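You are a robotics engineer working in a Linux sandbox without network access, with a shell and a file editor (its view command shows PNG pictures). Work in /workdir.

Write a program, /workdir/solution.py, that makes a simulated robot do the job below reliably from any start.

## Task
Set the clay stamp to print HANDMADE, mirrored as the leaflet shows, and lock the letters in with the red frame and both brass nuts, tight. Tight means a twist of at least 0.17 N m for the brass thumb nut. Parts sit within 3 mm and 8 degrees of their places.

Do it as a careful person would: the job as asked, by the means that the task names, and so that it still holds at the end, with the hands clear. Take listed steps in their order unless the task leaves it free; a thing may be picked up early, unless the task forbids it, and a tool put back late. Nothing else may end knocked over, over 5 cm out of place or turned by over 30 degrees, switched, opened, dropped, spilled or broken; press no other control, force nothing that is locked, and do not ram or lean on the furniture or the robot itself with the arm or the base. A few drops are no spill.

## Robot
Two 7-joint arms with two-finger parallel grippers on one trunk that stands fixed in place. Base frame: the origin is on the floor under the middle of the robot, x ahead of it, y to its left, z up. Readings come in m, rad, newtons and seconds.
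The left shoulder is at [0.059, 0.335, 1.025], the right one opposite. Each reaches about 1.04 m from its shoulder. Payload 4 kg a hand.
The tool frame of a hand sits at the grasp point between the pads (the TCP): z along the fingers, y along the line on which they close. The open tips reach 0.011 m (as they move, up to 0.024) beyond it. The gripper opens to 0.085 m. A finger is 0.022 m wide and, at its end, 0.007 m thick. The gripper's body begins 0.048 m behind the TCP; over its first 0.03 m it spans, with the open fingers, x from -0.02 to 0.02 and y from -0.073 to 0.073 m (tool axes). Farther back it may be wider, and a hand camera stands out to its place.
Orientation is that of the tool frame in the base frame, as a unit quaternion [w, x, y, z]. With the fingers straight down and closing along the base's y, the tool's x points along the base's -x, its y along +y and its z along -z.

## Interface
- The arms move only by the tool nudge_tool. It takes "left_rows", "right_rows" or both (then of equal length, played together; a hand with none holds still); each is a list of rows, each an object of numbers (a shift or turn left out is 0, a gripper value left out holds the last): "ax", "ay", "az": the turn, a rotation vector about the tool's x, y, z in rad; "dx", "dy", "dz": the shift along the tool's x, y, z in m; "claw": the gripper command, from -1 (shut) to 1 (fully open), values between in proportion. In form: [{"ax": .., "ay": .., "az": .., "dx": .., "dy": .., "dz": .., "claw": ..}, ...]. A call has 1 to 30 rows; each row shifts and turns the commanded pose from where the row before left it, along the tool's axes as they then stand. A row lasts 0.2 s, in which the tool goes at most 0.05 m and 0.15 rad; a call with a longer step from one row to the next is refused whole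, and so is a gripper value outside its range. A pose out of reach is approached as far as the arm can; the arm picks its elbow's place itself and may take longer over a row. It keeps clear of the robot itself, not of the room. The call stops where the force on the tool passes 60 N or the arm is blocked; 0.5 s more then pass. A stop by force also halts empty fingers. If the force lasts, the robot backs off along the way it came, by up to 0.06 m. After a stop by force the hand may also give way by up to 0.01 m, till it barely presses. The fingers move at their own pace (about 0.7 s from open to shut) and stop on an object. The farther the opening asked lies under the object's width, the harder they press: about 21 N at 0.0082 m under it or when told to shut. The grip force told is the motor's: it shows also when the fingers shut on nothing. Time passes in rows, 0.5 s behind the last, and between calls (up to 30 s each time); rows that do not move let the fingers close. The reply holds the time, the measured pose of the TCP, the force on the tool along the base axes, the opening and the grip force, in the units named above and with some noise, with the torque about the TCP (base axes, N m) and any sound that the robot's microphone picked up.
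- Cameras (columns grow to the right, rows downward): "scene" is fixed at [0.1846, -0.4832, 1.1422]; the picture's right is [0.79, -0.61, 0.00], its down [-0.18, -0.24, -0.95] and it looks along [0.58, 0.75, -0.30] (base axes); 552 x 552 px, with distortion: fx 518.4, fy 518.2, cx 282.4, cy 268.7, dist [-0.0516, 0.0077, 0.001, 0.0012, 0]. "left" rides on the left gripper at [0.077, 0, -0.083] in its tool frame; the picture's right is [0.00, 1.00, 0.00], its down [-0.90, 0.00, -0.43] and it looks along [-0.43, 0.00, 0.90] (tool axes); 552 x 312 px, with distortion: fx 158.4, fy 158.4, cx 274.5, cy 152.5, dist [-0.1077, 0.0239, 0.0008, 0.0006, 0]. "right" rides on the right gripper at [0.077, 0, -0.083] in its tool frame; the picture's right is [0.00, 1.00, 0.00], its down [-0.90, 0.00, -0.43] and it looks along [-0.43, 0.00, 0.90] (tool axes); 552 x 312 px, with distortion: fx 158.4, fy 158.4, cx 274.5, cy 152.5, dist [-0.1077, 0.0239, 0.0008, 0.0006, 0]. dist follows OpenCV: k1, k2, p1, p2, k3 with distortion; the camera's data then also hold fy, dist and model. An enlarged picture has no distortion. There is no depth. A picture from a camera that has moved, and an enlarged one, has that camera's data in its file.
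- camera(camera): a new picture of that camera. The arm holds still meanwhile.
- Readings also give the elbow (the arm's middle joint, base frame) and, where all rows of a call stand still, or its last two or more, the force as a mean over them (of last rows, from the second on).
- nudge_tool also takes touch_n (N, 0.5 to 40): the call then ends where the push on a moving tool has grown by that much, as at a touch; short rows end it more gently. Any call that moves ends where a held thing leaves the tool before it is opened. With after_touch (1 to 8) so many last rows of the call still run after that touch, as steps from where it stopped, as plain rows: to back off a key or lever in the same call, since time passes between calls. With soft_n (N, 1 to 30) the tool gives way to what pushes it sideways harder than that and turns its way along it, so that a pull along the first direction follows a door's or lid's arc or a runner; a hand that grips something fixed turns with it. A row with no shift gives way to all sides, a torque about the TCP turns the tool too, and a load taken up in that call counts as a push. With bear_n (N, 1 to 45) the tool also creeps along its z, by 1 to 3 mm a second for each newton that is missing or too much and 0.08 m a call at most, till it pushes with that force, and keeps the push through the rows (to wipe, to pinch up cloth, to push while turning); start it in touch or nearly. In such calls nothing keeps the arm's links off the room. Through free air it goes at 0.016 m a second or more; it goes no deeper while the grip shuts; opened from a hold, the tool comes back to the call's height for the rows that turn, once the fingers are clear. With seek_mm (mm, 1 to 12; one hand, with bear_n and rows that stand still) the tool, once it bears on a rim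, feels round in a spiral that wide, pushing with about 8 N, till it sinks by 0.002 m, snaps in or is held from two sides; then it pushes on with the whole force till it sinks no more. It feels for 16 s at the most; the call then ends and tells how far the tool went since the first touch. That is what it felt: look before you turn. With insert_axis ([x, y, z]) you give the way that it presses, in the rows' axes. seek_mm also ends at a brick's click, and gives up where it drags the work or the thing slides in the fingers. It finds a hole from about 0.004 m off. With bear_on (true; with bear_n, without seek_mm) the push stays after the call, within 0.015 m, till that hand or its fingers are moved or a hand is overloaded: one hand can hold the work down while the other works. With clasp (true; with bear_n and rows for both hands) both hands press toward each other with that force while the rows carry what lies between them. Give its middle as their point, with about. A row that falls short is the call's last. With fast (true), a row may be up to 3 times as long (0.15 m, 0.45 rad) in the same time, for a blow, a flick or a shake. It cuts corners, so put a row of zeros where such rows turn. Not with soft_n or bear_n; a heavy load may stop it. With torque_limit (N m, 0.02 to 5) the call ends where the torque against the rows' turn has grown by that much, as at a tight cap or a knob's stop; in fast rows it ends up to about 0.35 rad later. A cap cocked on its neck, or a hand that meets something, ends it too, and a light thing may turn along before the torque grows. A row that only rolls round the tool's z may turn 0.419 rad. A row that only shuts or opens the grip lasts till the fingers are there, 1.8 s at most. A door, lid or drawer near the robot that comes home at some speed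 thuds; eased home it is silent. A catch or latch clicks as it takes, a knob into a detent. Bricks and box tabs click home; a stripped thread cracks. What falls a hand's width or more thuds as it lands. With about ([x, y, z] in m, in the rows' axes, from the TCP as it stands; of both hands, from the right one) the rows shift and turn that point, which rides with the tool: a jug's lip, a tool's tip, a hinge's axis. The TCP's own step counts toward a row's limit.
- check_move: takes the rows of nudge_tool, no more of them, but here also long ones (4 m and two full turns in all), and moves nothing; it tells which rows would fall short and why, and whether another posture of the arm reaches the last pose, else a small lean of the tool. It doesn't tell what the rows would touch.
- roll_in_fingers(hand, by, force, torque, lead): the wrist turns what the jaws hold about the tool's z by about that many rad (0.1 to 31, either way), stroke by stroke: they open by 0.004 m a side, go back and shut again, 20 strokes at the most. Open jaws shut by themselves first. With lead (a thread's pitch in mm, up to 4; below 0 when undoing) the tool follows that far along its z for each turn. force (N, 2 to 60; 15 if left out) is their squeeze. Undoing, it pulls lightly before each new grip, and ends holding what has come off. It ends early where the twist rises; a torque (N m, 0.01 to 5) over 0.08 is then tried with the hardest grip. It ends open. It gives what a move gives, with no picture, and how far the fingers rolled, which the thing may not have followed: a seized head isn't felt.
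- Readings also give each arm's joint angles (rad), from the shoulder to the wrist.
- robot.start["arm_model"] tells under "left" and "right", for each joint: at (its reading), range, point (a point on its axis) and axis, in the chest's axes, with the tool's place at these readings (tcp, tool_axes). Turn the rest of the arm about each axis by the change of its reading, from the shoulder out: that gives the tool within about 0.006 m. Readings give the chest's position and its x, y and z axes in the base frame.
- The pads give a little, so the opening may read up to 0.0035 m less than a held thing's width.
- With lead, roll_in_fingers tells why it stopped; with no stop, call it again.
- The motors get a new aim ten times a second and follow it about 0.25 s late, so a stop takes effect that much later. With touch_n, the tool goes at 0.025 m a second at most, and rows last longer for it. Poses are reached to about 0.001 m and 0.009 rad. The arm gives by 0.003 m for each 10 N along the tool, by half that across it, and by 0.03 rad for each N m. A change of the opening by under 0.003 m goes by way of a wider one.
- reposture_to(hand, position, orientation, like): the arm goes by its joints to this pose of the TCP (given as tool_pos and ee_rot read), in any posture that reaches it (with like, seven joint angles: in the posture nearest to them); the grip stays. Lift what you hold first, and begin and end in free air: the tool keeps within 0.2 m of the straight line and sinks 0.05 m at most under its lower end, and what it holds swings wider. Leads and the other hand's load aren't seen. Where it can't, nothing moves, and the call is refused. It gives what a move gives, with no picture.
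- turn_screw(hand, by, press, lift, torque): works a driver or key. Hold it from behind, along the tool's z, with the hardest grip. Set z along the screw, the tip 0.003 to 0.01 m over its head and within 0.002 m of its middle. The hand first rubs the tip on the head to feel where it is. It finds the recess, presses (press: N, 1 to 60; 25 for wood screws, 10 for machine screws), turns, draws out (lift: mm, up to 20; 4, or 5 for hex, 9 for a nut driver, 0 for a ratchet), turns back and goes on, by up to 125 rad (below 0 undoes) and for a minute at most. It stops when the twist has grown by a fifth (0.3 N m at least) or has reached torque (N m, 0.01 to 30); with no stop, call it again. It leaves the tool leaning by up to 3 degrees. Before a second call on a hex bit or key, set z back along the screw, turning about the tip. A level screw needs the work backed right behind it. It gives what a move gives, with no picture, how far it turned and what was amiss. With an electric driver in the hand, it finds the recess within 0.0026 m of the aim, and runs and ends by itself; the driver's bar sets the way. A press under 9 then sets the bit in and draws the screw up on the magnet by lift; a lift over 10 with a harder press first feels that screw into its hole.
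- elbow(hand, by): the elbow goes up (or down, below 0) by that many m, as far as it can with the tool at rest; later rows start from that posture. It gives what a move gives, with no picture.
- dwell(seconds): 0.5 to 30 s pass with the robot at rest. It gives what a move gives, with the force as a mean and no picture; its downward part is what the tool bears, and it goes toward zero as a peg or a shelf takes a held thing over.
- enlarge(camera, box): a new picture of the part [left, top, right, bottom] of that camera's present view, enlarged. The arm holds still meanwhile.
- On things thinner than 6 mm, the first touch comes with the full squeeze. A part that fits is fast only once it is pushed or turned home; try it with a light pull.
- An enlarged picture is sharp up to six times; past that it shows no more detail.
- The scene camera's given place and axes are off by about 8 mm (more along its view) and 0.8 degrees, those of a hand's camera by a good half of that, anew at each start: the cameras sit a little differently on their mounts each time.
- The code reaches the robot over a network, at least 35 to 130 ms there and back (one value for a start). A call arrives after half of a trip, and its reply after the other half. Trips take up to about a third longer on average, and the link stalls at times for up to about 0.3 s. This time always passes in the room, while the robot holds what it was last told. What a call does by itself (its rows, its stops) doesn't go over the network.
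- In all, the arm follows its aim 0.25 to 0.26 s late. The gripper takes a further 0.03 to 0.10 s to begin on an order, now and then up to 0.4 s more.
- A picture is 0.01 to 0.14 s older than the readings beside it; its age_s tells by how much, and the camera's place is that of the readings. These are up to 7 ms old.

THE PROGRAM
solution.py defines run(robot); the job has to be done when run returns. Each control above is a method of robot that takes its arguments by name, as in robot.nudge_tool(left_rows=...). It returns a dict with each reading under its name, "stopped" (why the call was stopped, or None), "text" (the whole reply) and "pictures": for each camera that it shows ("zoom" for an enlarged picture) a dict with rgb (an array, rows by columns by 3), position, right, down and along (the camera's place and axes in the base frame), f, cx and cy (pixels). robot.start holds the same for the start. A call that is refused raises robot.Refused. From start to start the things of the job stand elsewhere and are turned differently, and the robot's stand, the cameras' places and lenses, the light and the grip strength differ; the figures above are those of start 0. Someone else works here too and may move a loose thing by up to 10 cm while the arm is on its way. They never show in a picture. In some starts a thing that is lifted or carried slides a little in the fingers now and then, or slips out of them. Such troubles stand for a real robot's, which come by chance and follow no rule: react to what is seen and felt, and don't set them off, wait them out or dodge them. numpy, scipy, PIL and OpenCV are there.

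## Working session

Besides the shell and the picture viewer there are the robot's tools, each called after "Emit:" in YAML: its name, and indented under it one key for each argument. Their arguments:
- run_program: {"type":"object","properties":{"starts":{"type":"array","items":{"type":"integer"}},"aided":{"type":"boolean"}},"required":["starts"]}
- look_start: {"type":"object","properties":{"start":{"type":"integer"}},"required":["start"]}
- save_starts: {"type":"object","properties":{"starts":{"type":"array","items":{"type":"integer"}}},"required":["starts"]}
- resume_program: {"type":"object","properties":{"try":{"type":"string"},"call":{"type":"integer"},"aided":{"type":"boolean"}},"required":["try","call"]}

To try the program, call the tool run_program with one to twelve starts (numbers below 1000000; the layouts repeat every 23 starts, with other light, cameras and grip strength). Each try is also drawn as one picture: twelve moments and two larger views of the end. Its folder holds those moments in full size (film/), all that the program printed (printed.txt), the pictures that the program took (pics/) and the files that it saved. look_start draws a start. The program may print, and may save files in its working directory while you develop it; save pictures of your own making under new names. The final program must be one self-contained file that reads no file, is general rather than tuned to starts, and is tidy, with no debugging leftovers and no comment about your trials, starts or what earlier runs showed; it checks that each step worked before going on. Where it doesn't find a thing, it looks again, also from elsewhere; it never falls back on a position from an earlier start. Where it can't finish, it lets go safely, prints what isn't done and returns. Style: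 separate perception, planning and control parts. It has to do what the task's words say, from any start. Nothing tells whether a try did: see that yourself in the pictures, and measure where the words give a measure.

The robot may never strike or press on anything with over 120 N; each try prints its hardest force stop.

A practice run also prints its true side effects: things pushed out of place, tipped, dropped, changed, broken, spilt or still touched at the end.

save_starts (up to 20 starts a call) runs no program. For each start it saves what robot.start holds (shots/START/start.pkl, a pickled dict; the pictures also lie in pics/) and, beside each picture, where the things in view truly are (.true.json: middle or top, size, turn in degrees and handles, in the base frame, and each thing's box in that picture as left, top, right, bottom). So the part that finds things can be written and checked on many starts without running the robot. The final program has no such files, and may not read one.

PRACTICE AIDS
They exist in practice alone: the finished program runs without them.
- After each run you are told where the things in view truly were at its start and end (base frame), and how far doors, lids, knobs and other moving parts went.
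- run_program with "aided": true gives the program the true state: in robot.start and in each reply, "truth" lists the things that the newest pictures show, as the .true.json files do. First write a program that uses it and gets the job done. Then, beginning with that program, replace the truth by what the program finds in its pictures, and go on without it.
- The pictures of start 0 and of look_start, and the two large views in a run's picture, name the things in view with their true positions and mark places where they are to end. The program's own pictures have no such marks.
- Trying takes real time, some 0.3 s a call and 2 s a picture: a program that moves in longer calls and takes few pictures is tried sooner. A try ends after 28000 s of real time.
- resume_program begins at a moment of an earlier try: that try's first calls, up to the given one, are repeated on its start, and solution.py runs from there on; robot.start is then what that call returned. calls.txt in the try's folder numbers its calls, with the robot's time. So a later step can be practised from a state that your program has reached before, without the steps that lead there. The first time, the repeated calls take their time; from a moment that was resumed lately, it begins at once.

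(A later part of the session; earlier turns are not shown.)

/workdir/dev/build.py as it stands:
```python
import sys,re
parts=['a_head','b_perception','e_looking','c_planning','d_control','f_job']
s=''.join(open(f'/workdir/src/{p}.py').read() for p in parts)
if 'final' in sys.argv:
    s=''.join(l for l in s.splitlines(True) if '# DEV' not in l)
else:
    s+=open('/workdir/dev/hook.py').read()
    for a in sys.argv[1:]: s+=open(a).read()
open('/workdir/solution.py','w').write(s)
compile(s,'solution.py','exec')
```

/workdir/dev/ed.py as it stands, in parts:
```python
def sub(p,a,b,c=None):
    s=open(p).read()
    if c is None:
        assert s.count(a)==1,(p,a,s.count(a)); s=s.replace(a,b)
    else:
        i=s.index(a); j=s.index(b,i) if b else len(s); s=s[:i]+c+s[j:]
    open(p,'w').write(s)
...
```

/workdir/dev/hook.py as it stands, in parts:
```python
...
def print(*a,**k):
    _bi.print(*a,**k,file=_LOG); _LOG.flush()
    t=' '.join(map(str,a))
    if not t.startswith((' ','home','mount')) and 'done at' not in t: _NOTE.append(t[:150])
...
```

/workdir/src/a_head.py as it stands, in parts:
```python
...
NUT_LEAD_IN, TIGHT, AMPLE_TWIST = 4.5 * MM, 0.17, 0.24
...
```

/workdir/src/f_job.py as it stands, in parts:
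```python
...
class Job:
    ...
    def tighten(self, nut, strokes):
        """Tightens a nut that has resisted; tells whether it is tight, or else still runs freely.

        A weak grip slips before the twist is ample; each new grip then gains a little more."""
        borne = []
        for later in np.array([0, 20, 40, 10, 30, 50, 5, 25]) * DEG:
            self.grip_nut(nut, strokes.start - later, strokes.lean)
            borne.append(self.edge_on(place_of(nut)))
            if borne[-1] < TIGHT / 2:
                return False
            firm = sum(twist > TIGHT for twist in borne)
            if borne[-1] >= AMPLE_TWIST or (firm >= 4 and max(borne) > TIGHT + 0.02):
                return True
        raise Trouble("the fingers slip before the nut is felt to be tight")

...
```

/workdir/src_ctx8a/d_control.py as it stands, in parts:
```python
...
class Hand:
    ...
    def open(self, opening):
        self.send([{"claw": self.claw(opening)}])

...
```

```bash
cd /workdir && python3 - <<'EOF'
exec(open('dev/ed.py').read())
sub(J,'''(firm >= 4 and max(borne) > TIGHT + 0.02):
                return True''','''(firm >= 4 and max(borne) > TIGHT + 0.02):
                print(f"the nut bears a twist of {max(borne):.2f} N m")
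                return True''')
EOF
cat src/e_looking.py
```

```text
# ---------------------------------------------------------------- perception: looking for things

class Lookout:
    """Moves the camera about to find and measure the things, and keeps the scene up to date."""

    PLACES = [(0.60, 0.10), (0.76, 0.10), (0.60, -0.08), (0.76, -0.08), (0.60, 0.24), (0.76, 0.24)]
    WORK_AREA = np.array([[0.47, -0.28], [0.95, 0.40]])
    HALF_TURN = np.arange(-180, 0, 2) * DEG

    def __init__(self, hand, camera, scene, planner):
        self.hand, self.camera, self.scene, self.planner = hand, camera, scene, planner

    def go_over(self, point, height, postures=(), **options):
        """Puts the camera straight above the point, in the first posture that reaches."""
        away = self.planner.bearing(point)
        postures = [*postures, Posture(away, CAMERA_TILT), Posture(away, 40 * DEG)]
        tip = self.planner.viewpoint(point, height, self.camera.mount, postures)
        travel(self.hand, tip, self.scene.table + TRAVEL_HEIGHT, rest=2, **options)

    def wide_view(self, place, azimuth=0.0, height=0.29):
        middle = np.r_[place, self.scene.table]
        ahead = turn(z=azimuth) @ [1, 0, 0]
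        self.go_over(middle - 0.02 * ahead, height, [Posture(azimuth, CAMERA_TILT)])
        return self.camera.snap([middle - 0.12 * ahead, middle + 0.18 * ahead])

    def wide_views(self, near):
        """Views of the table, nearest to a point first, then once more from other sides."""
        places = sorted(self.PLACES, key=lambda place: flat_distance(place, near))
        for azimuth, height in ((0.0, 0.29), (-40 * DEG, 0.24)):
            for place in places:
                yield self.wide_view(place, azimuth, height)

    def field(self, view, height, extent):
        """The middle, at a height over the table, and the half size of the work area that a wide view covers."""
        low = np.maximum(self.WORK_AREA[0], view.eye[:2] - extent)
        high = np.minimum(self.WORK_AREA[1], view.eye[:2] + extent)
        return pose([*(low + high) / 2, self.scene.table + height]), (high - low) / 2

    def sight(self, view, model, height, cell, yaws, least, count=1):
        """The poses in a wide view at which the model fits well."""
        found = spot(view, model, *self.field(view, height, 0.28), cell, yaws, count)
        return [refine([view], model, p, LYING_FLAT, 2 * MM).pose for score, p in found if score > least]

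    def sight_patches(self, view, channel):
        return colour_patches(view, channel, *self.field(view, 0.015, 0.24))

    def views_round(self, place):
        """Close views of a place, from straight above and from two sides; and the point on the floor there."""
        views, axes = [], turn(z=self.planner.bearing(place))
        place = np.r_[place[:2], self.scene.floor_at(place)]
        for offset in ([0, 0, 0], [-0.09, 0, 0], [-0.02, 0.1 if place[1] < 0.1 else -0.1, 0]):
            self.go_over(place + axes @ offset, 0.195, opening=FULL_OPENING)
            views.append(self.camera.snap(place + 0.01 * UP, 0.035))
        return views, place

    def search(self, name, near, find):
        for view in self.wide_views(near):
            found = find(view)
            if found:
                return found
        raise Trouble(f"the {name} is nowhere to be seen")

    def sight_tray(self, view):
        return self.sight(view, tray_model(), 0, 2 * MM, self.HALF_TURN, 0.6)

    def sight_holder(self, view):
        return self.sight(view, holder_model(self.scene.filled), 0, MM, self.HALF_TURN, 0.5)

    def sight_frame(self, view):
        for height in (REST_HEIGHT, 0, 2 * REST_HEIGHT):
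            if found := self.sight(view, frame_model(), height, 1.5 * MM, self.HALF_TURN, 0.6):
                return found
        return []

    def sight_nuts(self, view):
        nuts = self.sight(view, nut_model(), 0, MM, [0.0], 0.55, count=2)
        return [nut for nut in nuts if self.is_loose(place_of(nut))]

    def is_loose(self, place):
        return all(flat_distance(place, place_of(self.scene.nut_seat(side))) > 0.02 for side in self.scene.nuts_on)

    def sight_blocks(self, view, thorough=True):
        """Notes the loose blocks in a view; in a thorough one, those that don't show are no longer there."""
        scene = self.scene
        level = scene.table + TRAY_FLOOR
        found = []
        for block in read_blocks(view, view.eye, (0.26, 0.26), level):
            top = apply(block.pose, [0, 0, BLOCK_HEIGHT])
            floor = scene.floor_at(top)
            place = top + (top - view.eye) * (floor - level) / (top - view.eye)[2]
            if all(flat_distance(place, place_of(p)) > 10 * MM for p in scene.set_blocks()):
                found.append(Block(block.letter, level_pose([*place[:2], floor], yaw_of(block.pose))))
        corners = [[x, y, BLOCK_HEIGHT] for x in (-0.012, 0.012) for y in (-0.012, 0.012)]
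        if thorough:
            scene.blocks = [block for block in scene.blocks if not view.sees(apply(block.pose, corners)).all()]
        for block in found:
            scene.note_block(block)
        return found

    def calibrate(self):
        """Finds the camera's error on its mount and the table's height from the letters on the tray."""
        scene, camera = self.scene, self.camera
        middle = apply(scene.tray, [0, 0, TRAY_FLOOR + BLOCK_HEIGHT])
        views = []
        for along, azimuth, lean, distance in CALIBRATION_VIEWS:
            point = middle + along * scene.tray[:3, 0]
            posture = Posture(azimuth * DEG, lean * DEG)
            eye = posture.at([0, 0, 0]) @ camera.mount
            tip = posture.at(point - distance * eye[:3, 2] - place_of(eye))
            if self.planner.reaches(tip, rise=0):
                travel(self.hand, tip, scene.table + TRAVEL_HEIGHT, rest=2, opening=FULL_OPENING)
                views.append(camera.snap(point, 0.36 * distance))
        error, floor, scatter, used = calibrate_mount(views, middle, scene.table + TRAY_FLOOR, camera.mount_error)
        if used < 5 or scatter > 0.4 * MM:
            raise Trouble("the camera could not be calibrated")
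        camera.mount_error, scene.table = error, floor - TRAY_FLOOR

    def survey(self):
        """Finds the tray, calibrates over it, and then finds the rest."""
        scene = self.scene
        scene.tray, = self.search("tray", self.PLACES[0], self.sight_tray)
        self.calibrate()
        self.survey_tray()
        scene.count_blocks()
        scene.holder, = self.search("holder", self.PLACES[1], self.survey_parts)

    def look_along(self, part):
        """Notes the blocks on and about each half of the tray or the holder, with the fingers out of the way."""
        for side in (-1, 1):
            middle = apply(part, [side * 0.07, 0, 0])
            self.go_over(middle - [0.035, 0, 0], 0.25, [Posture(0, CAMERA_TILT)], opening=FULL_OPENING)
            self.sight_blocks(self.camera.snap(middle + BLOCK_HEIGHT * UP, 0.07))

    def survey_tray(self):
        self.scene.tray, = self.search("tray", place_of(self.scene.tray), self.sight_tray)
        self.look_along(self.scene.tray)

    def survey_parts(self, view):
        self.scene.nuts = self.sight_nuts(view) or self.scene.nuts
        self.scene.frame, = self.sight_frame(view) or [self.scene.frame]
        return self.sight_holder(view)

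    def survey_blocks(self):
        """Looks over the holder, the tray and the table between them for loose blocks."""
        self.scene.holder, = self.search("holder", place_of(self.scene.holder), self.sight_holder)
        self.look_along(self.scene.holder)
        self.survey_tray()

    def inspect_block(self, block, postures=()):
        """The block as seen from straight above, or None if it is not there."""
        top = apply(block.pose, [0, 0, BLOCK_HEIGHT])
        self.go_over(top, 0.155, postures, opening=0.05)
        view = self.camera.snap(top, 0.04)
        self.scene.forget_block(block)
        for seen in self.sight_blocks(view):
            if seen.letter == block.letter and flat_distance(place_of(seen.pose), top) < 8 * MM:
                return Block(seen.letter, refine([view], glyph_model(seen.letter), seen.pose, LYING_FLAT, MM).pose)
        return None

    def find_block(self, letter):
        """A loose block with the letter, freshly measured."""
        scene = self.scene

        def wanted(view=None):
            if view is not None:
                self.sight_blocks(view, thorough=False)
            return [block for block in scene.blocks if block.letter == letter]

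        near = place_of(scene.tray)
        for attempt in range(4):
            block = min(wanted() or self.search(f"letter {letter}", near, wanted), key=lambda b: b.pose[1, 3])
            near = place_of(block.pose)
            facing = Posture.of(Posture(yaw_of(self.readable(block).pose)).at(near))._replace(lean=CAMERA_TILT)
            seen = self.inspect_block(block, [] if attempt % 2 else [facing])
            if seen:
                return self.readable(seen)
        raise Trouble(f"the letter {letter} could not be made out")

    def find_fallen_block(self, near):
        """The pose of a block that has fallen over, if one is lacking and can be found."""
        scene, tried = self.scene, []
        if not scene.lacks_blocks():
            return None
        for view in self.wide_views(near):
            self.sight_blocks(view, thorough=False)
            if not scene.lacks_blocks():
                return None
            known = tried + [place_of(p) for p in [block.pose for block in scene.blocks] + scene.set_blocks()]
            places = [p for p in self.sight_patches(view, "cream") if all(flat_distance(p, k) > 16 * MM for k in known)]
            for place in places[:2]:
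                fit = fit_solid(block_solid(), *self.views_round(place))
                print("  fallen", place, place_of(fit.pose), round(tilt_of(fit.pose) / DEG), round(fit.agreement, 2), fit.count)  # DEV
                if fit.agreement > 0.6 and fit.count > 180:
                    return fit.pose
                tried.append(place)
        scene.count_blocks()
        return None

    def readable(self, block):
        """A letter that reads the same upside down is taken the way that needs less turning."""
        if block.letter in SAME_UPSIDE_DOWN and abs(wrap(yaw_of(block.pose) - yaw_of(self.scene.holder))) > np.pi / 2:
            return Block(block.letter, block.pose @ level_pose([0, 0, 0], np.pi))
        return block

    def measure_holder(self, view, index, blockers):
        """Corrects the holder's pose by the neighbours of a pocket; tells whether they were found."""
        scene = self.scene
        into = inverse(pocket_pose(index))
        neighbours = [i for i in range(len(WORD)) if 0 < abs(i - index) <= 2]
        model = moved_model(holder_model(scene.filled, neighbours), into)
        (_, rough), = spot(view, model, scene.pocket(index), 6 * MM, 0.5 * MM, np.arange(-3, 3.1) * DEG)
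        fit = refine([view], model, rough, LYING_FLAT, 1.2 * MM, blockers)
        print("  holder", (1e3 * place_of(inverse(scene.pocket(index)) @ fit.pose))[:2].round(1), round(fit.agreement, 2), fit.count)  # DEV
        if fit.agreement > 0.55 and fit.count > 20:
            scene.holder = fit.pose @ into
        return fit.agreement > 0.55 and fit.count > 20

    def measure_pocket(self, view, index, blockers):
        """Corrects the holder's pose by its first empty pocket; tells whether that was found."""
        scene = self.scene
        blockers = [*blockers, *map(block_box, scene.set_blocks())]
        model = moved_model(holder_model(index, range(max(index - 1, 0), index + 1)), inverse(pocket_pose(index)))
        (score, rough), = spot(view, model, scene.pocket(index), 6 * MM, 0.5 * MM, np.arange(-3, 3.1) * DEG)
        fit = refine([view], model[-1:], rough, LYING_FLAT, MM, blockers)
        before = refine([view], model[-1:], fit.pose @ pose([POCKET_PITCH, 0, 0]), UNTURNED, MM, blockers)
        print("  pocket", (1e3 * place_of(inverse(scene.pocket(index)) @ fit.pose))[:2].round(1), round(score, 2), round(fit.agreement, 2), fit.count, round(before.agreement, 2))  # DEV
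        if score < 0.45 or fit.agreement < 0.7 or fit.count < 22 or (index == 0 and before.agreement > 0.7):
            return False
        scene.holder = fit.pose @ inverse(pocket_pose(index))
        return True

    def letter_sits(self, index):
        """Whether the right letter stands squarely in the pocket."""
        scene, model = self.scene, glyph_model(WORD[index])
        top = apply(scene.pocket(index), [0, 0, BLOCK_HEIGHT])
        self.go_over(top, 0.155, [Posture(yaw_of(scene.holder), CAMERA_TILT)], opening=0.05)
        view = self.camera.snap(top, 0.036)
        if not self.measure_holder(view, index, [block_box(scene.pocket(index))]):
            return False
        (_, rough), = spot(view, model, scene.pocket(index), 4 * MM, 0.4 * MM)
        fit = refine([view], model, rough, LYING_FLAT, MM)
        off = inverse(scene.pocket(index)) @ fit.pose
        print("  sits", (1e3 * place_of(off))[:2].round(2), round(yaw_of(off) / DEG, 1), round(fit.agreement, 2))  # DEV
        return fit.agreement > 0.7 and np.abs(place_of(off)).max() < 2 * MM and abs(yaw_of(off)) < 6 * DEG

    def measure_row(self):
        """Measures the holder along its whole length once the letters are in; tells whether it was found."""
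        scene, views = self.scene, []
        postures = [Posture(yaw_of(scene.holder), lean) for lean in (CAMERA_TILT, 35 * DEG)]
        for along in (0.05, -0.05):
            point = apply(scene.holder, [along, 0, HOLDER_SIZE[2]])
            self.go_over(point, 0.18, postures, opening=FULL_OPENING)
            views.append(self.camera.snap(point, 0.06))
        letters = holder_model(len(WORD))
        (_, rough), = spot(views[0], letters, scene.holder, 6 * MM, 0.5 * MM, np.arange(-2, 2.1, 0.5) * DEG)
        row = refine(views, letters, rough, LYING_FLAT, 1.2 * MM)
        sides = refine(views, holder_sides_model(), row.pose, LYING_FLAT, MM)
        print("  row", round(row.agreement, 2), round(sides.agreement, 2), sides.count, (1e3 * place_of(inverse(row.pose) @ sides.pose)).round(2), round(1e3 * yaw_of(inverse(row.pose) @ sides.pose), 1))  # DEV
        if row.agreement > 0.5:
            scene.holder = sides.pose if sides.agreement > 0.6 else row.pose
        return row.agreement > 0.5

    def find_row(self):
        for _ in range(3):
            if self.measure_row():
                return
            self.scene.holder, = self.search("holder", place_of(self.scene.holder), self.sight_holder)
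        raise Trouble("the row of letters could not be made out")

    def inspect_frame(self, guess):
        """The frame as measured from two places, or None if it is not near the guess."""
        views = []
        for along in (-0.04, 0.04):
            self.go_over(apply(guess, [along, 0, 0]), 0.2, [Posture(0, CAMERA_TILT)], opening=FULL_OPENING)
            views.append(self.camera.snap(slab_points(guess, FRAME_SIZE), 0.012))
        fit = Fit(guess, 0.0, 0)
        for height, tilt in product(np.array([0, 8, -8, 16, -16, 24]) * MM, np.array([0, 25, -25]) * DEG):
            if fit.agreement < 0.93:
                start = raised(guess, height) @ pose(rotation=turn(x=tilt))
                (_, rough), = spot(views[0], frame_model(), start, 20 * MM, MM, np.arange(-5, 5.1) * DEG)
                for freedom, radius in ((AT_ANY_HEIGHT, 4 * MM), (ANYHOW, 4 * MM)):
                    rough = refine(views, frame_model(), rough, freedom, radius).pose
                fit = max(fit, refine(views, frame_model(), rough, ANYHOW, 2 * MM), key=lambda f: f.count)
        print("  frame", place_of(fit.pose).round(4), (rotation_vector(fit.pose[:3, :3]) / DEG).round(2), round(tilt_of(fit.pose) / DEG, 2), round(fit.agreement, 2), fit.count)  # DEV
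        return fit.pose if fit.agreement > 0.5 and fit.count > 150 else None

    def find_frame(self):
        """The frame's pose, freshly measured."""
        scene = self.scene
        for _ in range(3):
            if scene.frame is None:
                scene.frame, = self.search("frame", self.PLACES[1], self.sight_frame)
            scene.frame = self.inspect_frame(scene.frame)
            if scene.frame is not None:
                return scene.frame
        raise Trouble("the frame could not be made out")

    def frame_sits(self):
        """Whether the frame lies flat on the holder, round the letters."""
        scene, seat = self.scene, self.scene.frame_seat()
        scene.frame = self.inspect_frame(seat)
        if scene.frame is None or abs(scene.frame[2, 3] - seat[2, 3]) > 2 * MM or tilt_of(scene.frame) > DEG:
            return False
        scene.frame = level_pose([*scene.frame[:2, 3], seat[2, 3]], yaw_of(scene.frame))
        return True

    def find_nut(self, near):
        """The pose of the loose nut nearest to a point, freshly measured; it may lie any way up."""
        scene, tried = self.scene, []
        for view in chain([None], self.wide_views(near)):
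            if view is not None:
                scene.nuts = self.sight_nuts(view)
            places = sorted(map(place_of, scene.nuts), key=lambda place: flat_distance(place, near))
            for place in places + (self.sight_patches(view, "brass")[:2] if view is not None else []):
                if self.is_loose(place) and all(flat_distance(place, other) > 15 * MM for other in tried):
                    tried.append(place)
                    scene.nuts = [nut for nut in scene.nuts if flat_distance(place_of(nut), place) > 15 * MM]
                    if (nut := self.inspect_nut(place)) is not None:
                        return nut
        raise Trouble("the nut is nowhere to be seen")

    def inspect_nut(self, place):
        views, place = self.views_round(place)
        fit = fit_loose_nut(views, place)
        print("  nut", place_of(fit.pose).round(4), round(tilt_of(fit.pose) / DEG), round(fit.agreement, 2), fit.count)  # DEV
        if fit.agreement < 0.65 or fit.count < 120:
            return None
        if tilt_of(fit.pose) > 13 * DEG:
            return fit.pose
        place = apply(fit.pose, NUT_HEIGHT * UP) - NUT_HEIGHT * UP
        if abs(place[2] - self.scene.floor_at(place)) < 2.5 * MM:
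            place[2] = self.scene.floor_at(place)
        return refine(views[:1], nut_model(), pose(place), UNTURNED, 1.5 * MM).pose

    def measure_frame_end(self, view, side, blockers):
        """Corrects the pose of the fitted frame, and so the holder's, about one of its ends."""
        scene, end = self.scene, pose([side * STUD_OFFSET, 0, 0])
        model = [o._replace(points=o.points[near], normals=o.normals[near])
                 for o in moved_model(frame_model(), inverse(end)) if (near := np.abs(o.points[:, 0]) < 0.06).any()]
        (_, rough), = spot(view, model, scene.frame @ end, 10 * MM, 0.6 * MM, np.arange(-10, 10.1, 2) * DEG)
        fit = refine([view], model, rough, LYING_FLAT, 1.5 * MM, [*blockers, *map(block_box, scene.set_blocks())])
        print("  end", (1e3 * place_of(inverse(scene.frame @ end) @ fit.pose)).round(1), round(yaw_of(fit.pose) / DEG, 2), round(fit.agreement, 2), fit.count)  # DEV
        if fit.agreement > 0.6 and fit.count > 30:
            scene.frame = fit.pose @ inverse(end)
            scene.holder = raised(scene.frame, -HOLDER_SIZE[2])
        return fit.agreement > 0.6 and fit.count > 30

    def find_stud(self, side, posture=None, hold=None):
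        """Looks down on a stud of the framed holder and measures where it is; returns the view."""
        scene = self.scene
        for _ in range(3):
            stud = place_of(scene.nut_seat(side))
            if posture is None:
                self.go_over(stud, 0.18)
            else:
                self.go_over(stud + self.planner.step_back(posture, 0.18), 0.18, [posture])
            view = self.camera.snap(stud, 0.04)
            if self.measure_frame_end(view, side, [] if hold is None else [block_box(self.hand.tip @ hold)]):
                return view
            scene.holder, = self.search("holder", place_of(scene.holder), self.sight_holder)
            scene.frame = scene.frame_seat()
        raise Trouble("the stud could not be made out")

    def nut_on_stud(self, side):
        """The pose of the nut on a stud, or None if the stud is bare."""
        views = [self.find_stud(side)]
        seat = self.scene.nut_seat(side)
        (score, rough), = spot(views[0], nut_model(), raised(seat, 3 * MM), 3 * MM, 0.5 * MM)
        print("  stud", round(score, 2))  # DEV
        if score < 0.4:
            return None
        back = turn(z=self.planner.bearing(place_of(seat))) @ [-0.06, 0, 0]
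        self.go_over(place_of(seat) + back, 0.17)
        views.append(self.camera.snap(place_of(seat), 0.03))
        fit = refine(views, nut_model(), refine(views, nut_model(), rough, FLOATING, 3 * MM).pose, FLOATING, 1.5 * MM)
        print("  nut on stud", (1e3 * (place_of(fit.pose) - place_of(seat))).round(1), round(fit.agreement, 2))  # DEV
        return fit.pose

    def measure_held(self, model, hold, freedom):
        """The fit of a thing between the pads, with its pose given in the tip's frame."""
        points = np.concatenate([outline.points for outline in model])
        ahead = apply(hold, points)[:, 0] > -0.02
        view = self.camera.snap(apply(self.hand.tip @ hold, points[ahead]), 7 * MM)
        tip = self.camera.tip_at(view)
        (_, rough), = spot(view, model, tip @ hold, 6 * MM, 0.4 * MM, np.arange(-2, 2.1) * DEG if freedom[5] else [0.0])
        if freedom[2]:
            rough = refine([view], model, rough, freedom, 3 * MM).pose
        fit = refine([view], model, rough, freedom, MM)
        return fit._replace(pose=inverse(tip) @ fit.pose)
```

```bash
cd /workdir && cat src/b_perception.py
```

```text
# ---------------------------------------------------------------- perception: models

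class Outline(namedtuple("Outline", "points normals wall channel face", defaults=[0])):
    """Points on a part's top edge, their outward normals, how far a wall of the same colour
    hangs below them, and the colour channel in which the part stands out.

    With a face of 1 or -1 it can be seen only from the part's top or bottom."""

    def seen_from(self, eye, p):
        """Points, normals and tangents where the eye sees the part end: at the foot of walls that face it."""
        points, normals = apply(p, self.points), self.normals @ p[:3, :3].T
        if self.face:
            shown = self.face * unit(eye - points) @ p[:3, 2] > 0.35
            points, normals = points[shown], normals[shown]
        facing = ((eye - points) * normals).sum(1) > 0
        return points - np.outer(facing * self.wall, p[:3, 2]), normals, np.cross(p[:3, 2], normals)


class Solid(namedtuple("Solid", "pieces covers marks channel spine attitudes grips")):
    """A part that may lie any way up: the corners of its convex pieces and of those in another
    colour, outlines on its faces, its colour channel, points along the stretch of its axis where it
    is gripped, the turns from upright at which to look for it, and its grips."""

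    @property
    def middle(self):
        return self.spine.mean(0)

    def seen_from(self, eye, p):
        """Points, normals and tangents of its contour."""
        rims = []
        for piece in self.pieces + self.covers:
            rays = apply(p, piece) - eye
            rays = rays[cv2.convexHull(np.float32(rays[:, :2] / rays[:, 2:]), returnPoints=False).ravel()]
            sides = np.roll(rays, -1, axis=0) - rays
            rims.append((rays, sides, unit(np.cross(rays, sides))))
        found = []
        for rays, sides, normals in rims[:len(self.pieces)]:
            counts = np.round(np.linalg.norm(sides, axis=1) / (1.5 * MM)).astype(int)
            side = np.repeat(np.arange(len(rays)), counts)
            along = (np.arange(len(side)) - (np.cumsum(counts) - counts)[side] + 0.5) / counts[side]
            points = rays[side] + along[:, None] * sides[side]
            free = np.all([((points + 0.7 * MM * normals[side]) @ rim[2].T > 0).any(1) for rim in rims], axis=0)
            found.append((eye + points[free], normals[side][free], unit(sides[side][free])))
        return tuple(map(np.concatenate, zip(*found)))

    def lowest(self, p):
        return apply(p, np.concatenate(self.pieces + self.covers))[:, 2].min()

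    def resting(self, attitude):
        """Its pose when it lies on a floor at the origin."""
        p = pose(rotation=attitude) @ pose(-self.middle)
        return raised(p, -self.lowest(p))

    def model_from_above(self, p):
        seen = [(*part.seen_from(0.2 * UP, p)[:2], part.channel) for part in [self, *self.marks]]
        return [Outline(points, unit(normals * [1, 1, 0]), 0, channel)
                for points, normals, channel in seen if len(points)]


# A grip closes along the y of its pose, on that width; the pads stay higher on the part than "above".
Grip = namedtuple("Grip", "pose width above", defaults=[-np.inf])
Box = namedtuple("Box", "pose half")
Block = namedtuple("Block", "letter pose")


def rectangle(middle, size, height, wall, channel, hole=False, spacing=2 * MM):
    points, normals = [], []
    for axis in (0, 1):
        length = size[1 - axis] - 2 * spacing
        for along in np.linspace(-length / 2, length / 2, int(length / spacing) + 1):
            for side in (-1, 1):
                normal = side * np.eye(3)[axis]
                points.append(np.r_[middle, height] + normal * size[axis] / 2 + along * np.eye(3)[1 - axis])
                normals.append(-normal if hole else normal)
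    return Outline(np.array(points), np.array(normals), wall, channel)


def circle(middle, radius, height, wall, channel, hole=False, count=32):
    angles = np.linspace(0, 2 * np.pi, count, endpoint=False)
    normals = np.c_[np.cos(angles), np.sin(angles), np.zeros(count)]
    return Outline(np.r_[middle, height] + radius * normals, -normals if hole else normals, wall, channel)


def strokes(letter):
    mirrored = [(np.array(line, float) - 0.5) * GLYPH_SIZE * [-1, 1] for line in FONT[letter]]
    return [(a, b) for line in mirrored for a, b in zip(line, line[1:])]


def distance_to_strokes(letter, points):
    distances = []
    for a, b in strokes(letter):
        along = np.clip((points - a) @ (b - a) / ((b - a) @ (b - a)), 0, 1)
        distances.append(np.linalg.norm(points - a - along[..., None] * (b - a), axis=-1))
    return np.min(distances, axis=0)


@lru_cache(None)
def glyph_model(letter):
    spine, normals = [], []
    for a, b in strokes(letter):
        length = np.linalg.norm(b - a)
        along = (b - a) / length
        across = np.array([along[1], -along[0]])
        for t in np.linspace(0, 1, int(length / MM) + 1):
            spine += [a + t * (b - a)] * 2
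            normals += [across, -across]
        spine += [a, b]
        normals += [-along, along]
    spine, normals = np.array(spine), np.array(normals)
    clear = distance_to_strokes(letter, spine + normals * (STROKE_RADIUS + 1.2 * MM)) > STROKE_RADIUS + 1.1 * MM
    edge, flat = (spine + normals * STROKE_RADIUS)[clear], np.zeros(clear.sum())
    return [Outline(np.c_[edge, flat + BLOCK_HEIGHT], np.c_[normals[clear], flat], GLYPH_RELIEF, "dark")]


def pocket_pose(index):
    """Where a block stands in the holder; the first one is on the right."""
    along = ((len(WORD) - 1) / 2 - index) * POCKET_PITCH
    return pose([along, 0, HOLDER_SIZE[2] - POCKET_SIZE[2]])


def pockets_model(indices):
    return [rectangle(pocket_pose(i)[:2, 3], POCKET_SIZE, HOLDER_SIZE[2], 0, "light", hole=True) for i in indices]


def moved_model(model, p):
    return [o._replace(points=apply(p, o.points), normals=o.normals @ p[:3, :3].T) for o in model]


def holder_model(filled, indices=range(len(WORD))):
    """The holder's pockets, of which so many hold their letter."""
    letters = [o for i in indices if i < filled for o in moved_model(glyph_model(WORD[i]), pocket_pose(i))]
    return letters + pockets_model([i for i in indices if i >= filled])


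def holder_sides_model():
    return [rectangle([0, 0], HOLDER_SIZE, HOLDER_SIZE[2], 0, "light")]


def frame_model():
    top = FRAME_SIZE[2]
    holes = [circle([side * STUD_OFFSET, 0], FRAME_HOLE_RADIUS, top, top, "red", True, 12) for side in (-1, 1)]
    return [rectangle([0, 0], FRAME_SIZE, top, top, "red", spacing=3 * MM),
            rectangle([0, 0], WINDOW_SIZE, top, top, "red", hole=True, spacing=3 * MM)] + holes


def nut_model():
    return [circle([0, 0], NUT_RADIUS - 0.4 * MM, NUT_HEIGHT, NUT_HEIGHT, "yellow", count=48),
            circle([0, 0], STUD_RADIUS, NUT_HEIGHT, 0, "yellow", hole=True, count=24)]


def tray_model():
    return [rectangle([0, 0], TRAY_SIZE, TRAY_SIZE[2] - 2 * MM, TRAY_SIZE[2] - 2 * MM, "yellow", spacing=8 * MM)]


def prism(corners, bottom, top):
    return np.array([(x, y, z) for x, y in corners for z in (bottom, top)])


@lru_cache(None)
def block_solid():
    corners, top = np.array([(-1, -1), (-1, 1), (1, 1), (1, -1)]) / 2, BLOCK_HEIGHT - GLYPH_RELIEF
    pieces = [prism(corners * [BLOCK_WIDTH, FOOT_DEPTH], 0, FOOT_HEIGHT),
              prism(corners * [BLOCK_WIDTH, BODY_DEPTH], 0, top)]
    glyph = prism(corners * (GLYPH_SIZE + 2 * STROKE_RADIUS), top, BLOCK_HEIGHT)
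    attitudes = [turn(y=tilt * DEG) @ turn(z=spin) for tilt in [90, *range(0, 181, 20)] for spin in (0, np.pi / 2)]
    spine, grips = np.linspace(11 * MM * UP, 27 * MM * UP, 9), []
    for way in (-np.pi / 2, np.pi / 2):
        grips += [Grip(level_pose(spine.mean(0), way + np.pi / 2), BODY_DEPTH, FOOT_HEIGHT + MM),
                  Grip(level_pose(spine.mean(0), way), BLOCK_WIDTH),
                  Grip(pose(BLOCK_HEIGHT / 2 * UP, turn(x=way)), BLOCK_HEIGHT)]
    return Solid(pieces, [glyph], [], "pale", spine, attitudes, grips)


@lru_cache(None)
def nut_solid():
    corners = circle([0, 0], 1, 0, 0, None, count=24).points[:, :2]
    pieces = [prism(corners * COLLAR_RADIUS, 0, NUT_HEIGHT),
              prism(corners * (NUT_RADIUS - 0.3 * MM), COLLAR_HEIGHT, NUT_HEIGHT)]
    marks = [circle([0, 0], STUD_RADIUS, height, 0, "yellow", hole=True, count=24)._replace(face=face)
             for height, face in ((NUT_HEIGHT, 1), (0, -1))]
    attitudes = [turn(y=tilt * DEG) for tilt in (0, 90, 180, 25, 45, 65, 115, 135, 155)]
    spine = np.linspace(COLLAR_HEIGHT * UP, NUT_HEIGHT * UP, 9)
    grips = [Grip(level_pose(spine.mean(0), spin * DEG), 2 * NUT_RADIUS) for spin in range(0, 360, 15)]
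    return Solid(pieces, [], marks, "yellow", spine, attitudes, grips)


def block_box(p):
    return Box(p @ pose([0, 0, BLOCK_HEIGHT / 2]), np.array([BLOCK_WIDTH, FOOT_DEPTH, BLOCK_HEIGHT]) / 2 + 0.3 * MM)


def gripper_boxes(tip, opening):
    boxes = [Box(tip @ pose([0, 0, -0.095]), np.array([0.04, 0.075, 0.02]))]
    for side in (-1, 1):
        boxes.append(Box(tip @ pose([0, side * (opening / 2 + 0.005), -0.024]), np.array([0.0115, 0.0048, 0.0245])))
        boxes.append(Box(tip @ pose([0, side * (opening / 2 + 0.022), -0.056]), np.array([0.018, 0.021, 0.03])))
    return boxes


def hidden(eye, points, boxes):
    """Which points have one of the boxes between them and the eye."""
    result = np.zeros(points.shape[:-1], bool)
    for box in boxes:
        into = inverse(box.pose)
        start = apply(into, eye)
        rays = apply(into, points) - start + 1e-12
        a, b = (-box.half - start) / rays, (box.half - start) / rays
        enter, leave = np.minimum(a, b).max(-1), np.maximum(a, b).min(-1)
        result |= (enter < leave) & (enter < 1) & (leave > 0)
    return result


# ---------------------------------------------------------------- perception: pictures

def told_pose(picture):
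    axes = np.column_stack([picture["right"], picture["down"], picture["along"]])
    return pose(picture["position"], Rotation.from_matrix(axes).as_matrix())


class View:
    """An enlarged picture with the pose of the camera that took it."""

    def __init__(self, picture, blockers, mount_error, white):
        self.told = told_pose(picture)
        self.camera = self.told @ mount_error
        self.f, self.centre = picture["f"], np.array([picture["cx"], picture["cy"]])
        self.blockers = blockers
        r, g, b = np.moveaxis(picture["rgb"].astype(np.float32) / white.astype(np.float32), 2, 0)
        light = np.log((r + g) / 2 + 0.15)
        self.channels = {"bright": r, "pale": np.log(b + 0.15), "light": light, "dark": -light,
                         "red": r - 1.6 * g + 0.6 * b, "yellow": (r + g) / 2 - b,
                         "brass": 1.5 * (g - b) / (r + 0.1) * (r > g),
                         "cream": g * np.clip(1 - np.abs((r - b) / (r + b + 0.1) - 0.045) / 0.06, 0, 1)}
        self.size = np.array(light.shape[::-1])

    @property
    def eye(self):
        return place_of(self.camera)

    def project(self, points, camera=None):
        local = apply(inverse(self.camera if camera is None else camera), points)
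        return self.f * local[..., :2] / np.maximum(local[..., 2:], 1e-6) + self.centre

    def sees(self, points, blockers=()):
        pixels = self.project(points)
        inside = ((pixels > 2) & (pixels < self.size - 3)).all(-1)
        return inside & ~hidden(self.eye, points, list(self.blockers) + list(blockers))

    def pixels_per_metre(self, point):
        return self.f / max(apply(inverse(self.camera), point)[2], 1e-3)

    def sample(self, channel, pixels, blur=0.0):
        image = self.channels[channel]
        if blur > 0.3:
            image = cv2.GaussianBlur(image, (0, 0), blur)
        return cv2.remap(image, pixels.astype(np.float32), None, cv2.INTER_LINEAR, borderMode=cv2.BORDER_REPLICATE)

    def flatten(self, channel, plane, half, cell):
        """The picture redrawn on a plane, rows along its y; and which cells are in sight."""
        x, y = (np.arange(-n, n + 1) * cell for n in np.ceil(np.asarray(half) / cell))
        points = apply(plane, np.stack(np.broadcast_arrays(x[None], y[:, None], 0.0), -1))
        blur = 0.4 * cell * self.pixels_per_metre(place_of(plane))
        coarse = self.sees(points[::3, ::3])
        seen = np.repeat(np.repeat(coarse, 3, 0), 3, 1)[:len(y), :len(x)]
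        return self.sample(channel, self.project(points), blur), seen


def white_of(picture):
    """The colour of the table, which fills most of a wide view."""
    pixels = picture["rgb"].reshape(-1, 3).astype(float)
    pale = pixels[pixels.min(1) > 0.55 * pixels.max(1)]
    return np.median(pale[pale.sum(1) > np.percentile(pale.sum(1), 30)], axis=0)


def spot(view, model, guess, span, cell, yaws=(0.0,), count=1):
    """The poses in the plane of the guess at which the model's edges best match the picture."""
    extent = max(np.linalg.norm(o.points[:, :2], axis=1).max() for o in model)
    margin = int(np.ceil(extent / cell)) + 2
    steps = np.ceil(np.broadcast_to(span, 2) / cell)
    layers = {}
    for outline in model:
        layers.setdefault((outline.channel, round(outline.points[0, 2], 4)), []).append(outline)
    slopes = {}
    for channel, height in layers:
        image, seen = view.flatten(channel, guess @ pose([0, 0, height]), (steps + margin - 0.5) * cell, cell)
        falling = -np.dstack([ndimage.gaussian_filter(image, 0.8, order=order) for order in ((0, 1), (1, 0))])
        strength = np.hypot(np.linalg.norm(falling, axis=2), 0.03)
        slopes[channel, height] = (falling * (seen / strength)[..., None]).astype(np.float32)
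    eye, total = apply(inverse(guess), view.eye), sum(len(o.points) for o in model)
    best, best_yaw = -np.inf, 0.0
    for yaw in yaws:
        score = 0
        for key, outlines in layers.items():
            template = np.zeros((2 * margin + 1, 2 * margin + 1, 2), np.float32)
            for outline in outlines:
                points, normals, _ = outline.seen_from(eye, level_pose([0, 0, 0], yaw))
                flat = eye[:2] + (points[:, :2] - eye[:2]) * (eye[2] - key[1]) / (eye[2] - points[:, 2:])
                columns, rows = np.clip(np.round(flat / cell).astype(int) + margin, 0, 2 * margin).T
                np.add.at(template, (rows, columns), normals[:, :2] / total)
            score = score + cv2.matchTemplate(slopes[key], template, cv2.TM_CCORR)
        best_yaw, best = np.where(score > best, yaw, best_yaw), np.maximum(score, best)
    peaks = np.argwhere(best == ndimage.maximum_filter(best, int(0.01 / cell) | 1))
    peaks = sorted(peaks, key=lambda rc: -best[tuple(rc)])[:count]
    return [(float(best[r, c]), guess @ level_pose([*((np.array([c, r]) - steps) * cell), 0], best_yaw[r, c]))
            for r, c in peaks]


def colour_patches(view, channel, plane, half):
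    """The middles of the patches of a colour that are as large as a block or a nut, the clearest first."""
    cell, found = 1.5 * MM, []
    image, seen = view.flatten(channel, plane, half, cell)
    image = cv2.morphologyEx(image * seen, cv2.MORPH_OPEN, cv2.getStructuringElement(cv2.MORPH_ELLIPSE, (5, 5)))
    for threshold in (0.9, 0.8, 0.7):
        _, _, stats, middles = cv2.connectedComponentsWithStats(np.uint8(image > threshold))
        for (_, _, columns, rows, area), middle in zip(stats[1:], middles[1:]):
            place = apply(plane, [*(middle - (np.array(image.shape[::-1]) - 1) / 2) * cell, 0])
            compact = area * cell ** 2 > (13 * MM) ** 2 and max(columns, rows) * cell < 0.05
            if compact and all(flat_distance(place, other) > 15 * MM for other in found):
                found.append(place)
    return found


Edges = namedtuple("Edges", "slopes gaps strong pixel")


def edges_near(view, outline, p, radius, blockers):
    """For each point of the outline in sight, the gap to the nearest edge in the picture
    and how that gap changes as the part moves."""
    points, normals, tangents = outline.seen_from(view.eye, p)
    seen = view.sees(points + normals * 0.7 * MM, blockers) & view.sees(points - normals * 0.3 * MM, blockers)
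    if not seen.any():
        return None
    points, normals = points[seen], normals[seen]
    pixels, tiny = view.project(points), 1e-5
    scale = view.pixels_per_metre(points.mean(0))
    along = unit(view.project(points + tangents[seen] * tiny) - pixels)
    out = along[:, ::-1] * [1, -1]
    out *= np.sign(((view.project(points + normals * tiny) - pixels) * out).sum(1))[:, None]

    reach = max(radius * scale, 1.5)
    offsets = np.linspace(-1.5 * reach, 1.5 * reach, 61)
    spacing, blur = offsets[1] - offsets[0], max(0.7, reach / 8)
    lines = pixels[:, None] + offsets[None, :, None] * out[:, None]
    profile = sum(view.sample(outline.channel, lines + side * along[:, None]) for side in (-1, 0, 1)) / 3
    fall = -ndimage.gaussian_filter1d(profile, blur / spacing, axis=1, order=1, mode="nearest") / spacing
    peak = np.clip((fall * np.exp(-0.5 * (offsets / reach) ** 2)).argmax(1), 2, len(offsets) - 3)
    rows = np.arange(len(peak))
    peak = np.clip(peak + np.argmax([fall[rows, peak + k] for k in (-1, 0, 1)], axis=0) - 1, 1, len(offsets) - 2)
    a, b, c = (fall[rows, peak + k] for k in (-1, 0, 1))
    gaps = offsets[peak] + spacing * np.clip(0.5 * (a - c) / np.minimum(a - 2 * b + c, -1e-9), -1, 1)

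    local = apply(inverse(p), points)
    slopes = [((view.project(apply(p @ small_motion(twist), local)) - pixels) * out).sum(1) / tiny
              for twist in np.eye(6) * tiny]
    return Edges(np.array(slopes).T / scale, gaps / scale, b * blur * 2.5 > 0.04, np.full(len(gaps), 1 / scale))


Fit = namedtuple("Fit", "pose agreement count")

# How far a fit may leave its guess: shifts along x, y, z and turns about them.
UNTURNED = np.array([0.02, 0.02, 0, 0, 0, 0])
LYING_FLAT = np.array([0.02, 0.02, 0, 0, 0, 0.3])
AT_ANY_HEIGHT = np.array([0.02, 0.02, 0.02, 0, 0, 0.3])
FLOATING = np.array([0.02, 0.02, 0.02, 0, 0, 0])
ANYHOW = np.array([0.02, 0.02, 0.02, 0.3, 0.3, 0.3])


def refine(views, model, guess, freedom, radius, blockers=()):
    """Moves the model until its edges lie on those in the pictures."""
    p, free, travelled = guess, freedom > 0, np.zeros(6)
    for reach in np.maximum(radius * np.array([1, 1, 0.7, 0.5, 0.35, 0.25, 0.25]), 0.4 * MM):
        found = [edges_near(view, outline, p, reach, blockers) for view in views for outline in model]
        found = [edges for edges in found if edges is not None]
        if not found:
            return Fit(p, 0.0, 0)
        slopes, gaps, strong, pixel = map(np.concatenate, zip(*found))
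        slopes, step, prior = slopes[:, free], np.zeros(free.sum()), 1 / freedom[free] ** 2
        noise = np.maximum(0.5 * pixel, 0.12 * MM)
        for tolerance in (reach, reach / 2, reach / 4):
            weights = strong / (1 + ((gaps - slopes @ step) / np.maximum(tolerance, noise)) ** 2) / noise ** 2
            normal = slopes.T @ (slopes * weights[:, None]) + np.diag(prior)
            step = np.linalg.solve(normal, slopes.T @ (weights * gaps) - prior * travelled[free])
        twist = np.zeros(6)
        twist[free] = step
        p, travelled = p @ small_motion(twist), travelled + twist
    agreeing = strong & (np.abs(gaps - slopes @ step) < np.maximum(0.8 * pixel, 0.35 * MM))
    return Fit(p, float(agreeing.mean()), int(agreeing.sum()))


def fit_solid(solid, views, place):
    """The fit of a part that lies on a floor near the place; the first view is from straight above."""
    def merit(fit):
        return fit.count * (2 - 1 / max(fit.agreement, 0.01)) if fit.count else -np.inf

    model, guesses = [solid, *solid.marks], []
    for attitude in solid.attitudes:
        rest = solid.resting(attitude)
        for yaws in np.arange(0, 360, 10).reshape(2, -1) * DEG:
            (score, p), = spot(views[0], solid.model_from_above(rest), pose(place), 12 * MM, 0.8 * MM, yaws)
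            guesses.append((score, p @ rest))
    guesses.sort(key=lambda guess: -guess[0])
    fits = [refine(views, model, raised(p, height), ANYHOW, 3 * MM) for _, p in guesses[:20] for height in (0, 6 * MM)]
    return max((refine(views, model, fit.pose, ANYHOW, 1.5 * MM) for fit in sorted(fits, key=merit)[-5:]), key=merit)


def fit_loose_nut(views, place):
    """Like fit_solid. The contour hardly tells which face is up, but the top is plain and the collar is not."""
    solid = nut_solid()
    fit = fit_solid(solid, views, place)
    face = max(apply(fit.pose, [0 * UP, NUT_HEIGHT * UP]), key=lambda point: point[2])
    rings = np.array([face + circle([0, 0], radius, 0, 0, None).points for radius in np.arange(6, 9.1, 0.25) * MM])
    plain = np.median(np.ptp(views[0].sample("light", views[0].project(rings), blur=0.8), axis=0)) < 0.055
    if abs(fit.pose[2, 2]) > 0.4 and plain != (fit.pose[2, 2] > 0):
        over = pose(solid.middle, turn(y=np.pi)) @ pose(-solid.middle)
        fit = refine(views, [solid, *solid.marks], fit.pose @ over, ANYHOW, 2 * MM)
    return fit


GLYPH_CELL, GLYPH_CELLS = 0.6 * MM, 19


@lru_cache(None)
def glyph_templates():
    """Each letter at each turn, drawn about its centre of area, and the block's face as a mask."""
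    steps = np.arange(-GLYPH_CELLS, GLYPH_CELLS + 1) * GLYPH_CELL
    grid = np.stack(np.meshgrid(steps, steps), -1).reshape(-1, 2)
    labels, images, masks = [], [], []
    for letter in FONT:
        middle = grid[distance_to_strokes(letter, grid) < STROKE_RADIUS].mean(0)
        for yaw in np.arange(-180, 180, 6) * DEG:
            points = grid @ turn(z=yaw)[:2, :2] + middle
            mask = (np.abs(points) < [BLOCK_WIDTH / 2 - 0.4 * MM, BODY_DEPTH / 2 - 0.4 * MM]).all(1)
            image = np.clip((STROKE_RADIUS + 0.2 * MM - distance_to_strokes(letter, points)) / (1.4 * MM) + 0.5, 0, 1)
            image = (image - image[mask].mean()) * mask
            labels.append((letter, yaw, middle))
            images.append(image / np.linalg.norm(image))
            masks.append(mask)
    return labels, np.array(images), np.array(masks, float)


def dark_on_pale(view, letter, p):
    """Whether the letter's strokes are dark on a pale face, unlike a shadow of that shape."""
    points, normals, _ = glyph_model(letter)[0].seen_from(view.eye, p)
    face = np.median(view.sample("pale", view.project(points + normals * 0.9 * MM)[None]))
    ink = np.median(view.sample("pale", view.project(points - normals * STROKE_RADIUS)[None]))
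    return face > max(ink + 0.25, -0.68)


def read_glyph(view, shadings, pixel, position, floor):
    """The block that best explains the patch of ink about a pixel, if one does."""
    labels, templates, masks = glyph_templates()
    shifts = np.array([(x, y) for x in range(-2, 3) for y in range(-2, 3)]) * 1.1
    patches = np.array([cv2.getRectSubPix(image, (2 * GLYPH_CELLS + 1,) * 2, tuple(pixel + shift)).ravel()
                        for image in shadings for shift in shifts]).T
    spread = masks @ patches ** 2 - (masks @ patches) ** 2 / masks.sum(1, keepdims=True)
    scores = templates @ patches / np.sqrt(np.maximum(spread, 1e-6))
    candidates = {}
    for index in np.argsort(-scores.max(1))[:40]:
        letter, yaw, middle = labels[index]
        if letter in candidates or scores[index].max() < max(0.74, scores.max() - 0.06):
            continue
        place = position + shifts[scores[index].argmax() % len(shifts)] * GLYPH_CELL - turn(z=yaw)[:2, :2] @ middle
        fit = refine([view], glyph_model(letter), level_pose([*place, floor], yaw), LYING_FLAT, 1.3 * MM)
        sound = fit.count > 0.6 * len(glyph_model(letter)[0].points) and dark_on_pale(view, letter, fit.pose)
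        candidates[letter] = (sound * (scores[index].max() + 0.3 * fit.agreement), Block(letter, fit.pose))
    merit, block = max(candidates.values(), key=lambda c: c[0], default=(0, None))
    return block if merit > 0 else None


def read_blocks(view, middle, half, floor):
    """The upright blocks in a stretch of the picture, taken to stand at the floor's height."""
    plane = pose([middle[0], middle[1], floor + BLOCK_HEIGHT - GLYPH_RELIEF / 2])
    bright, seen = view.flatten("bright", plane, half, GLYPH_CELL)
    if not seen.any():
        return []
    ink = np.clip(1 - bright / np.percentile(bright[seen], 60), 0, 1).astype(np.float32)
    shadings = (ink, -np.log(np.clip(1 - ink, 0.1, 0.6)))
    blocks = []
    for threshold in (0.35, 0.45, 0.55, 0.65):
        patches, _ = ndimage.label((ink > threshold) & seen, np.ones((3, 3)))
        for index, area in enumerate(ndimage.find_objects(patches), 1):
            size = np.array(patches[area].shape) * GLYPH_CELL
            if size.min() < 9 * MM or size.max() > 25 * MM:
                continue
            pixel = np.argwhere(patches[area] == index).mean(0)[::-1] + [area[1].start, area[0].start]
            position = middle[:2] + (pixel - (np.array(ink.shape[::-1]) - 1) / 2) * GLYPH_CELL
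            if all(flat_distance(place_of(block.pose), position) > 10 * MM for block in blocks):
                blocks += filter(None, [read_glyph(view, shadings, pixel, position, floor)])
    return blocks


def calibrate_mount(views, middle, floor, mount_error):
    """The camera's error on its mount and the height of the floor under some blocks, from many
    views of them; also the scatter that is left and the number of views that counted."""
    twist = np.r_[place_of(mount_error), rotation_vector(mount_error[:3, :3])]
    for _ in range(2):
        letters, places, sightings = [], [], []
        for view in views:
            view.camera = view.told @ small_motion(twist)
            for block in read_blocks(view, middle, (0.16, 0.16), floor):
                top = apply(block.pose, [0, 0, BLOCK_HEIGHT])
                same = [i for i, place in enumerate(places)
                        if letters[i] == block.letter and flat_distance(place, top) < 0.025]
                if not same:
                    letters.append(block.letter)
                    places.append(top[:2])
                index = same[0] if same else len(places) - 1
                sightings.append((view, index, view.project(top), view.pixels_per_metre(top)))
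        if len(sightings) < len(places) + 8:
            return mount_error, floor, np.inf, 0
        start = np.r_[twist, floor + BLOCK_HEIGHT, np.ravel(places)]

        def misses(x):
            error, tops = small_motion(x[:6]), np.c_[x[7:].reshape(-1, 2), np.full(len(places), x[6])]
            seen = [(view.project(tops[i], view.told @ error) - pixel) / scale for view, i, pixel, scale in sightings]
            return np.r_[np.ravel(seen) / MM, x[:6] * 5, x[6:] - start[6:]]

        rough = least_squares(misses, start, loss="soft_l1", f_scale=0.3, x_scale=MM)
        solved = least_squares(misses, rough.x, loss="cauchy", f_scale=0.3, x_scale=MM)
        twist, floor = solved.x[:6], solved.x[6] - BLOCK_HEIGHT
    scatter = np.median(np.abs(solved.fun[:2 * len(sightings)])) * MM
    return small_motion(twist), floor, scatter, len({id(sighting[0]) for sighting in sightings})
```

```bash
cd /workdir && python3 dev/build.py final && python3 -m py_compile solution.py && grep -n "DEV\|_SHOTS\|open(" solution.py | grep -v "hand.open\|def open" ; awk 'length>120' solution.py | wc -l; wc -l solution.py; python3 -m pyflakes solution.py 2>&1 | head; md5sum solution.py; cp solution.py final_a.py; cp -r src src_ctx8b
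```

```text
0
2017 solution.py
python3.13: No module named pyflakes
ad4d987d79e07789f8e4f6a1ba98b248  solution.py
```

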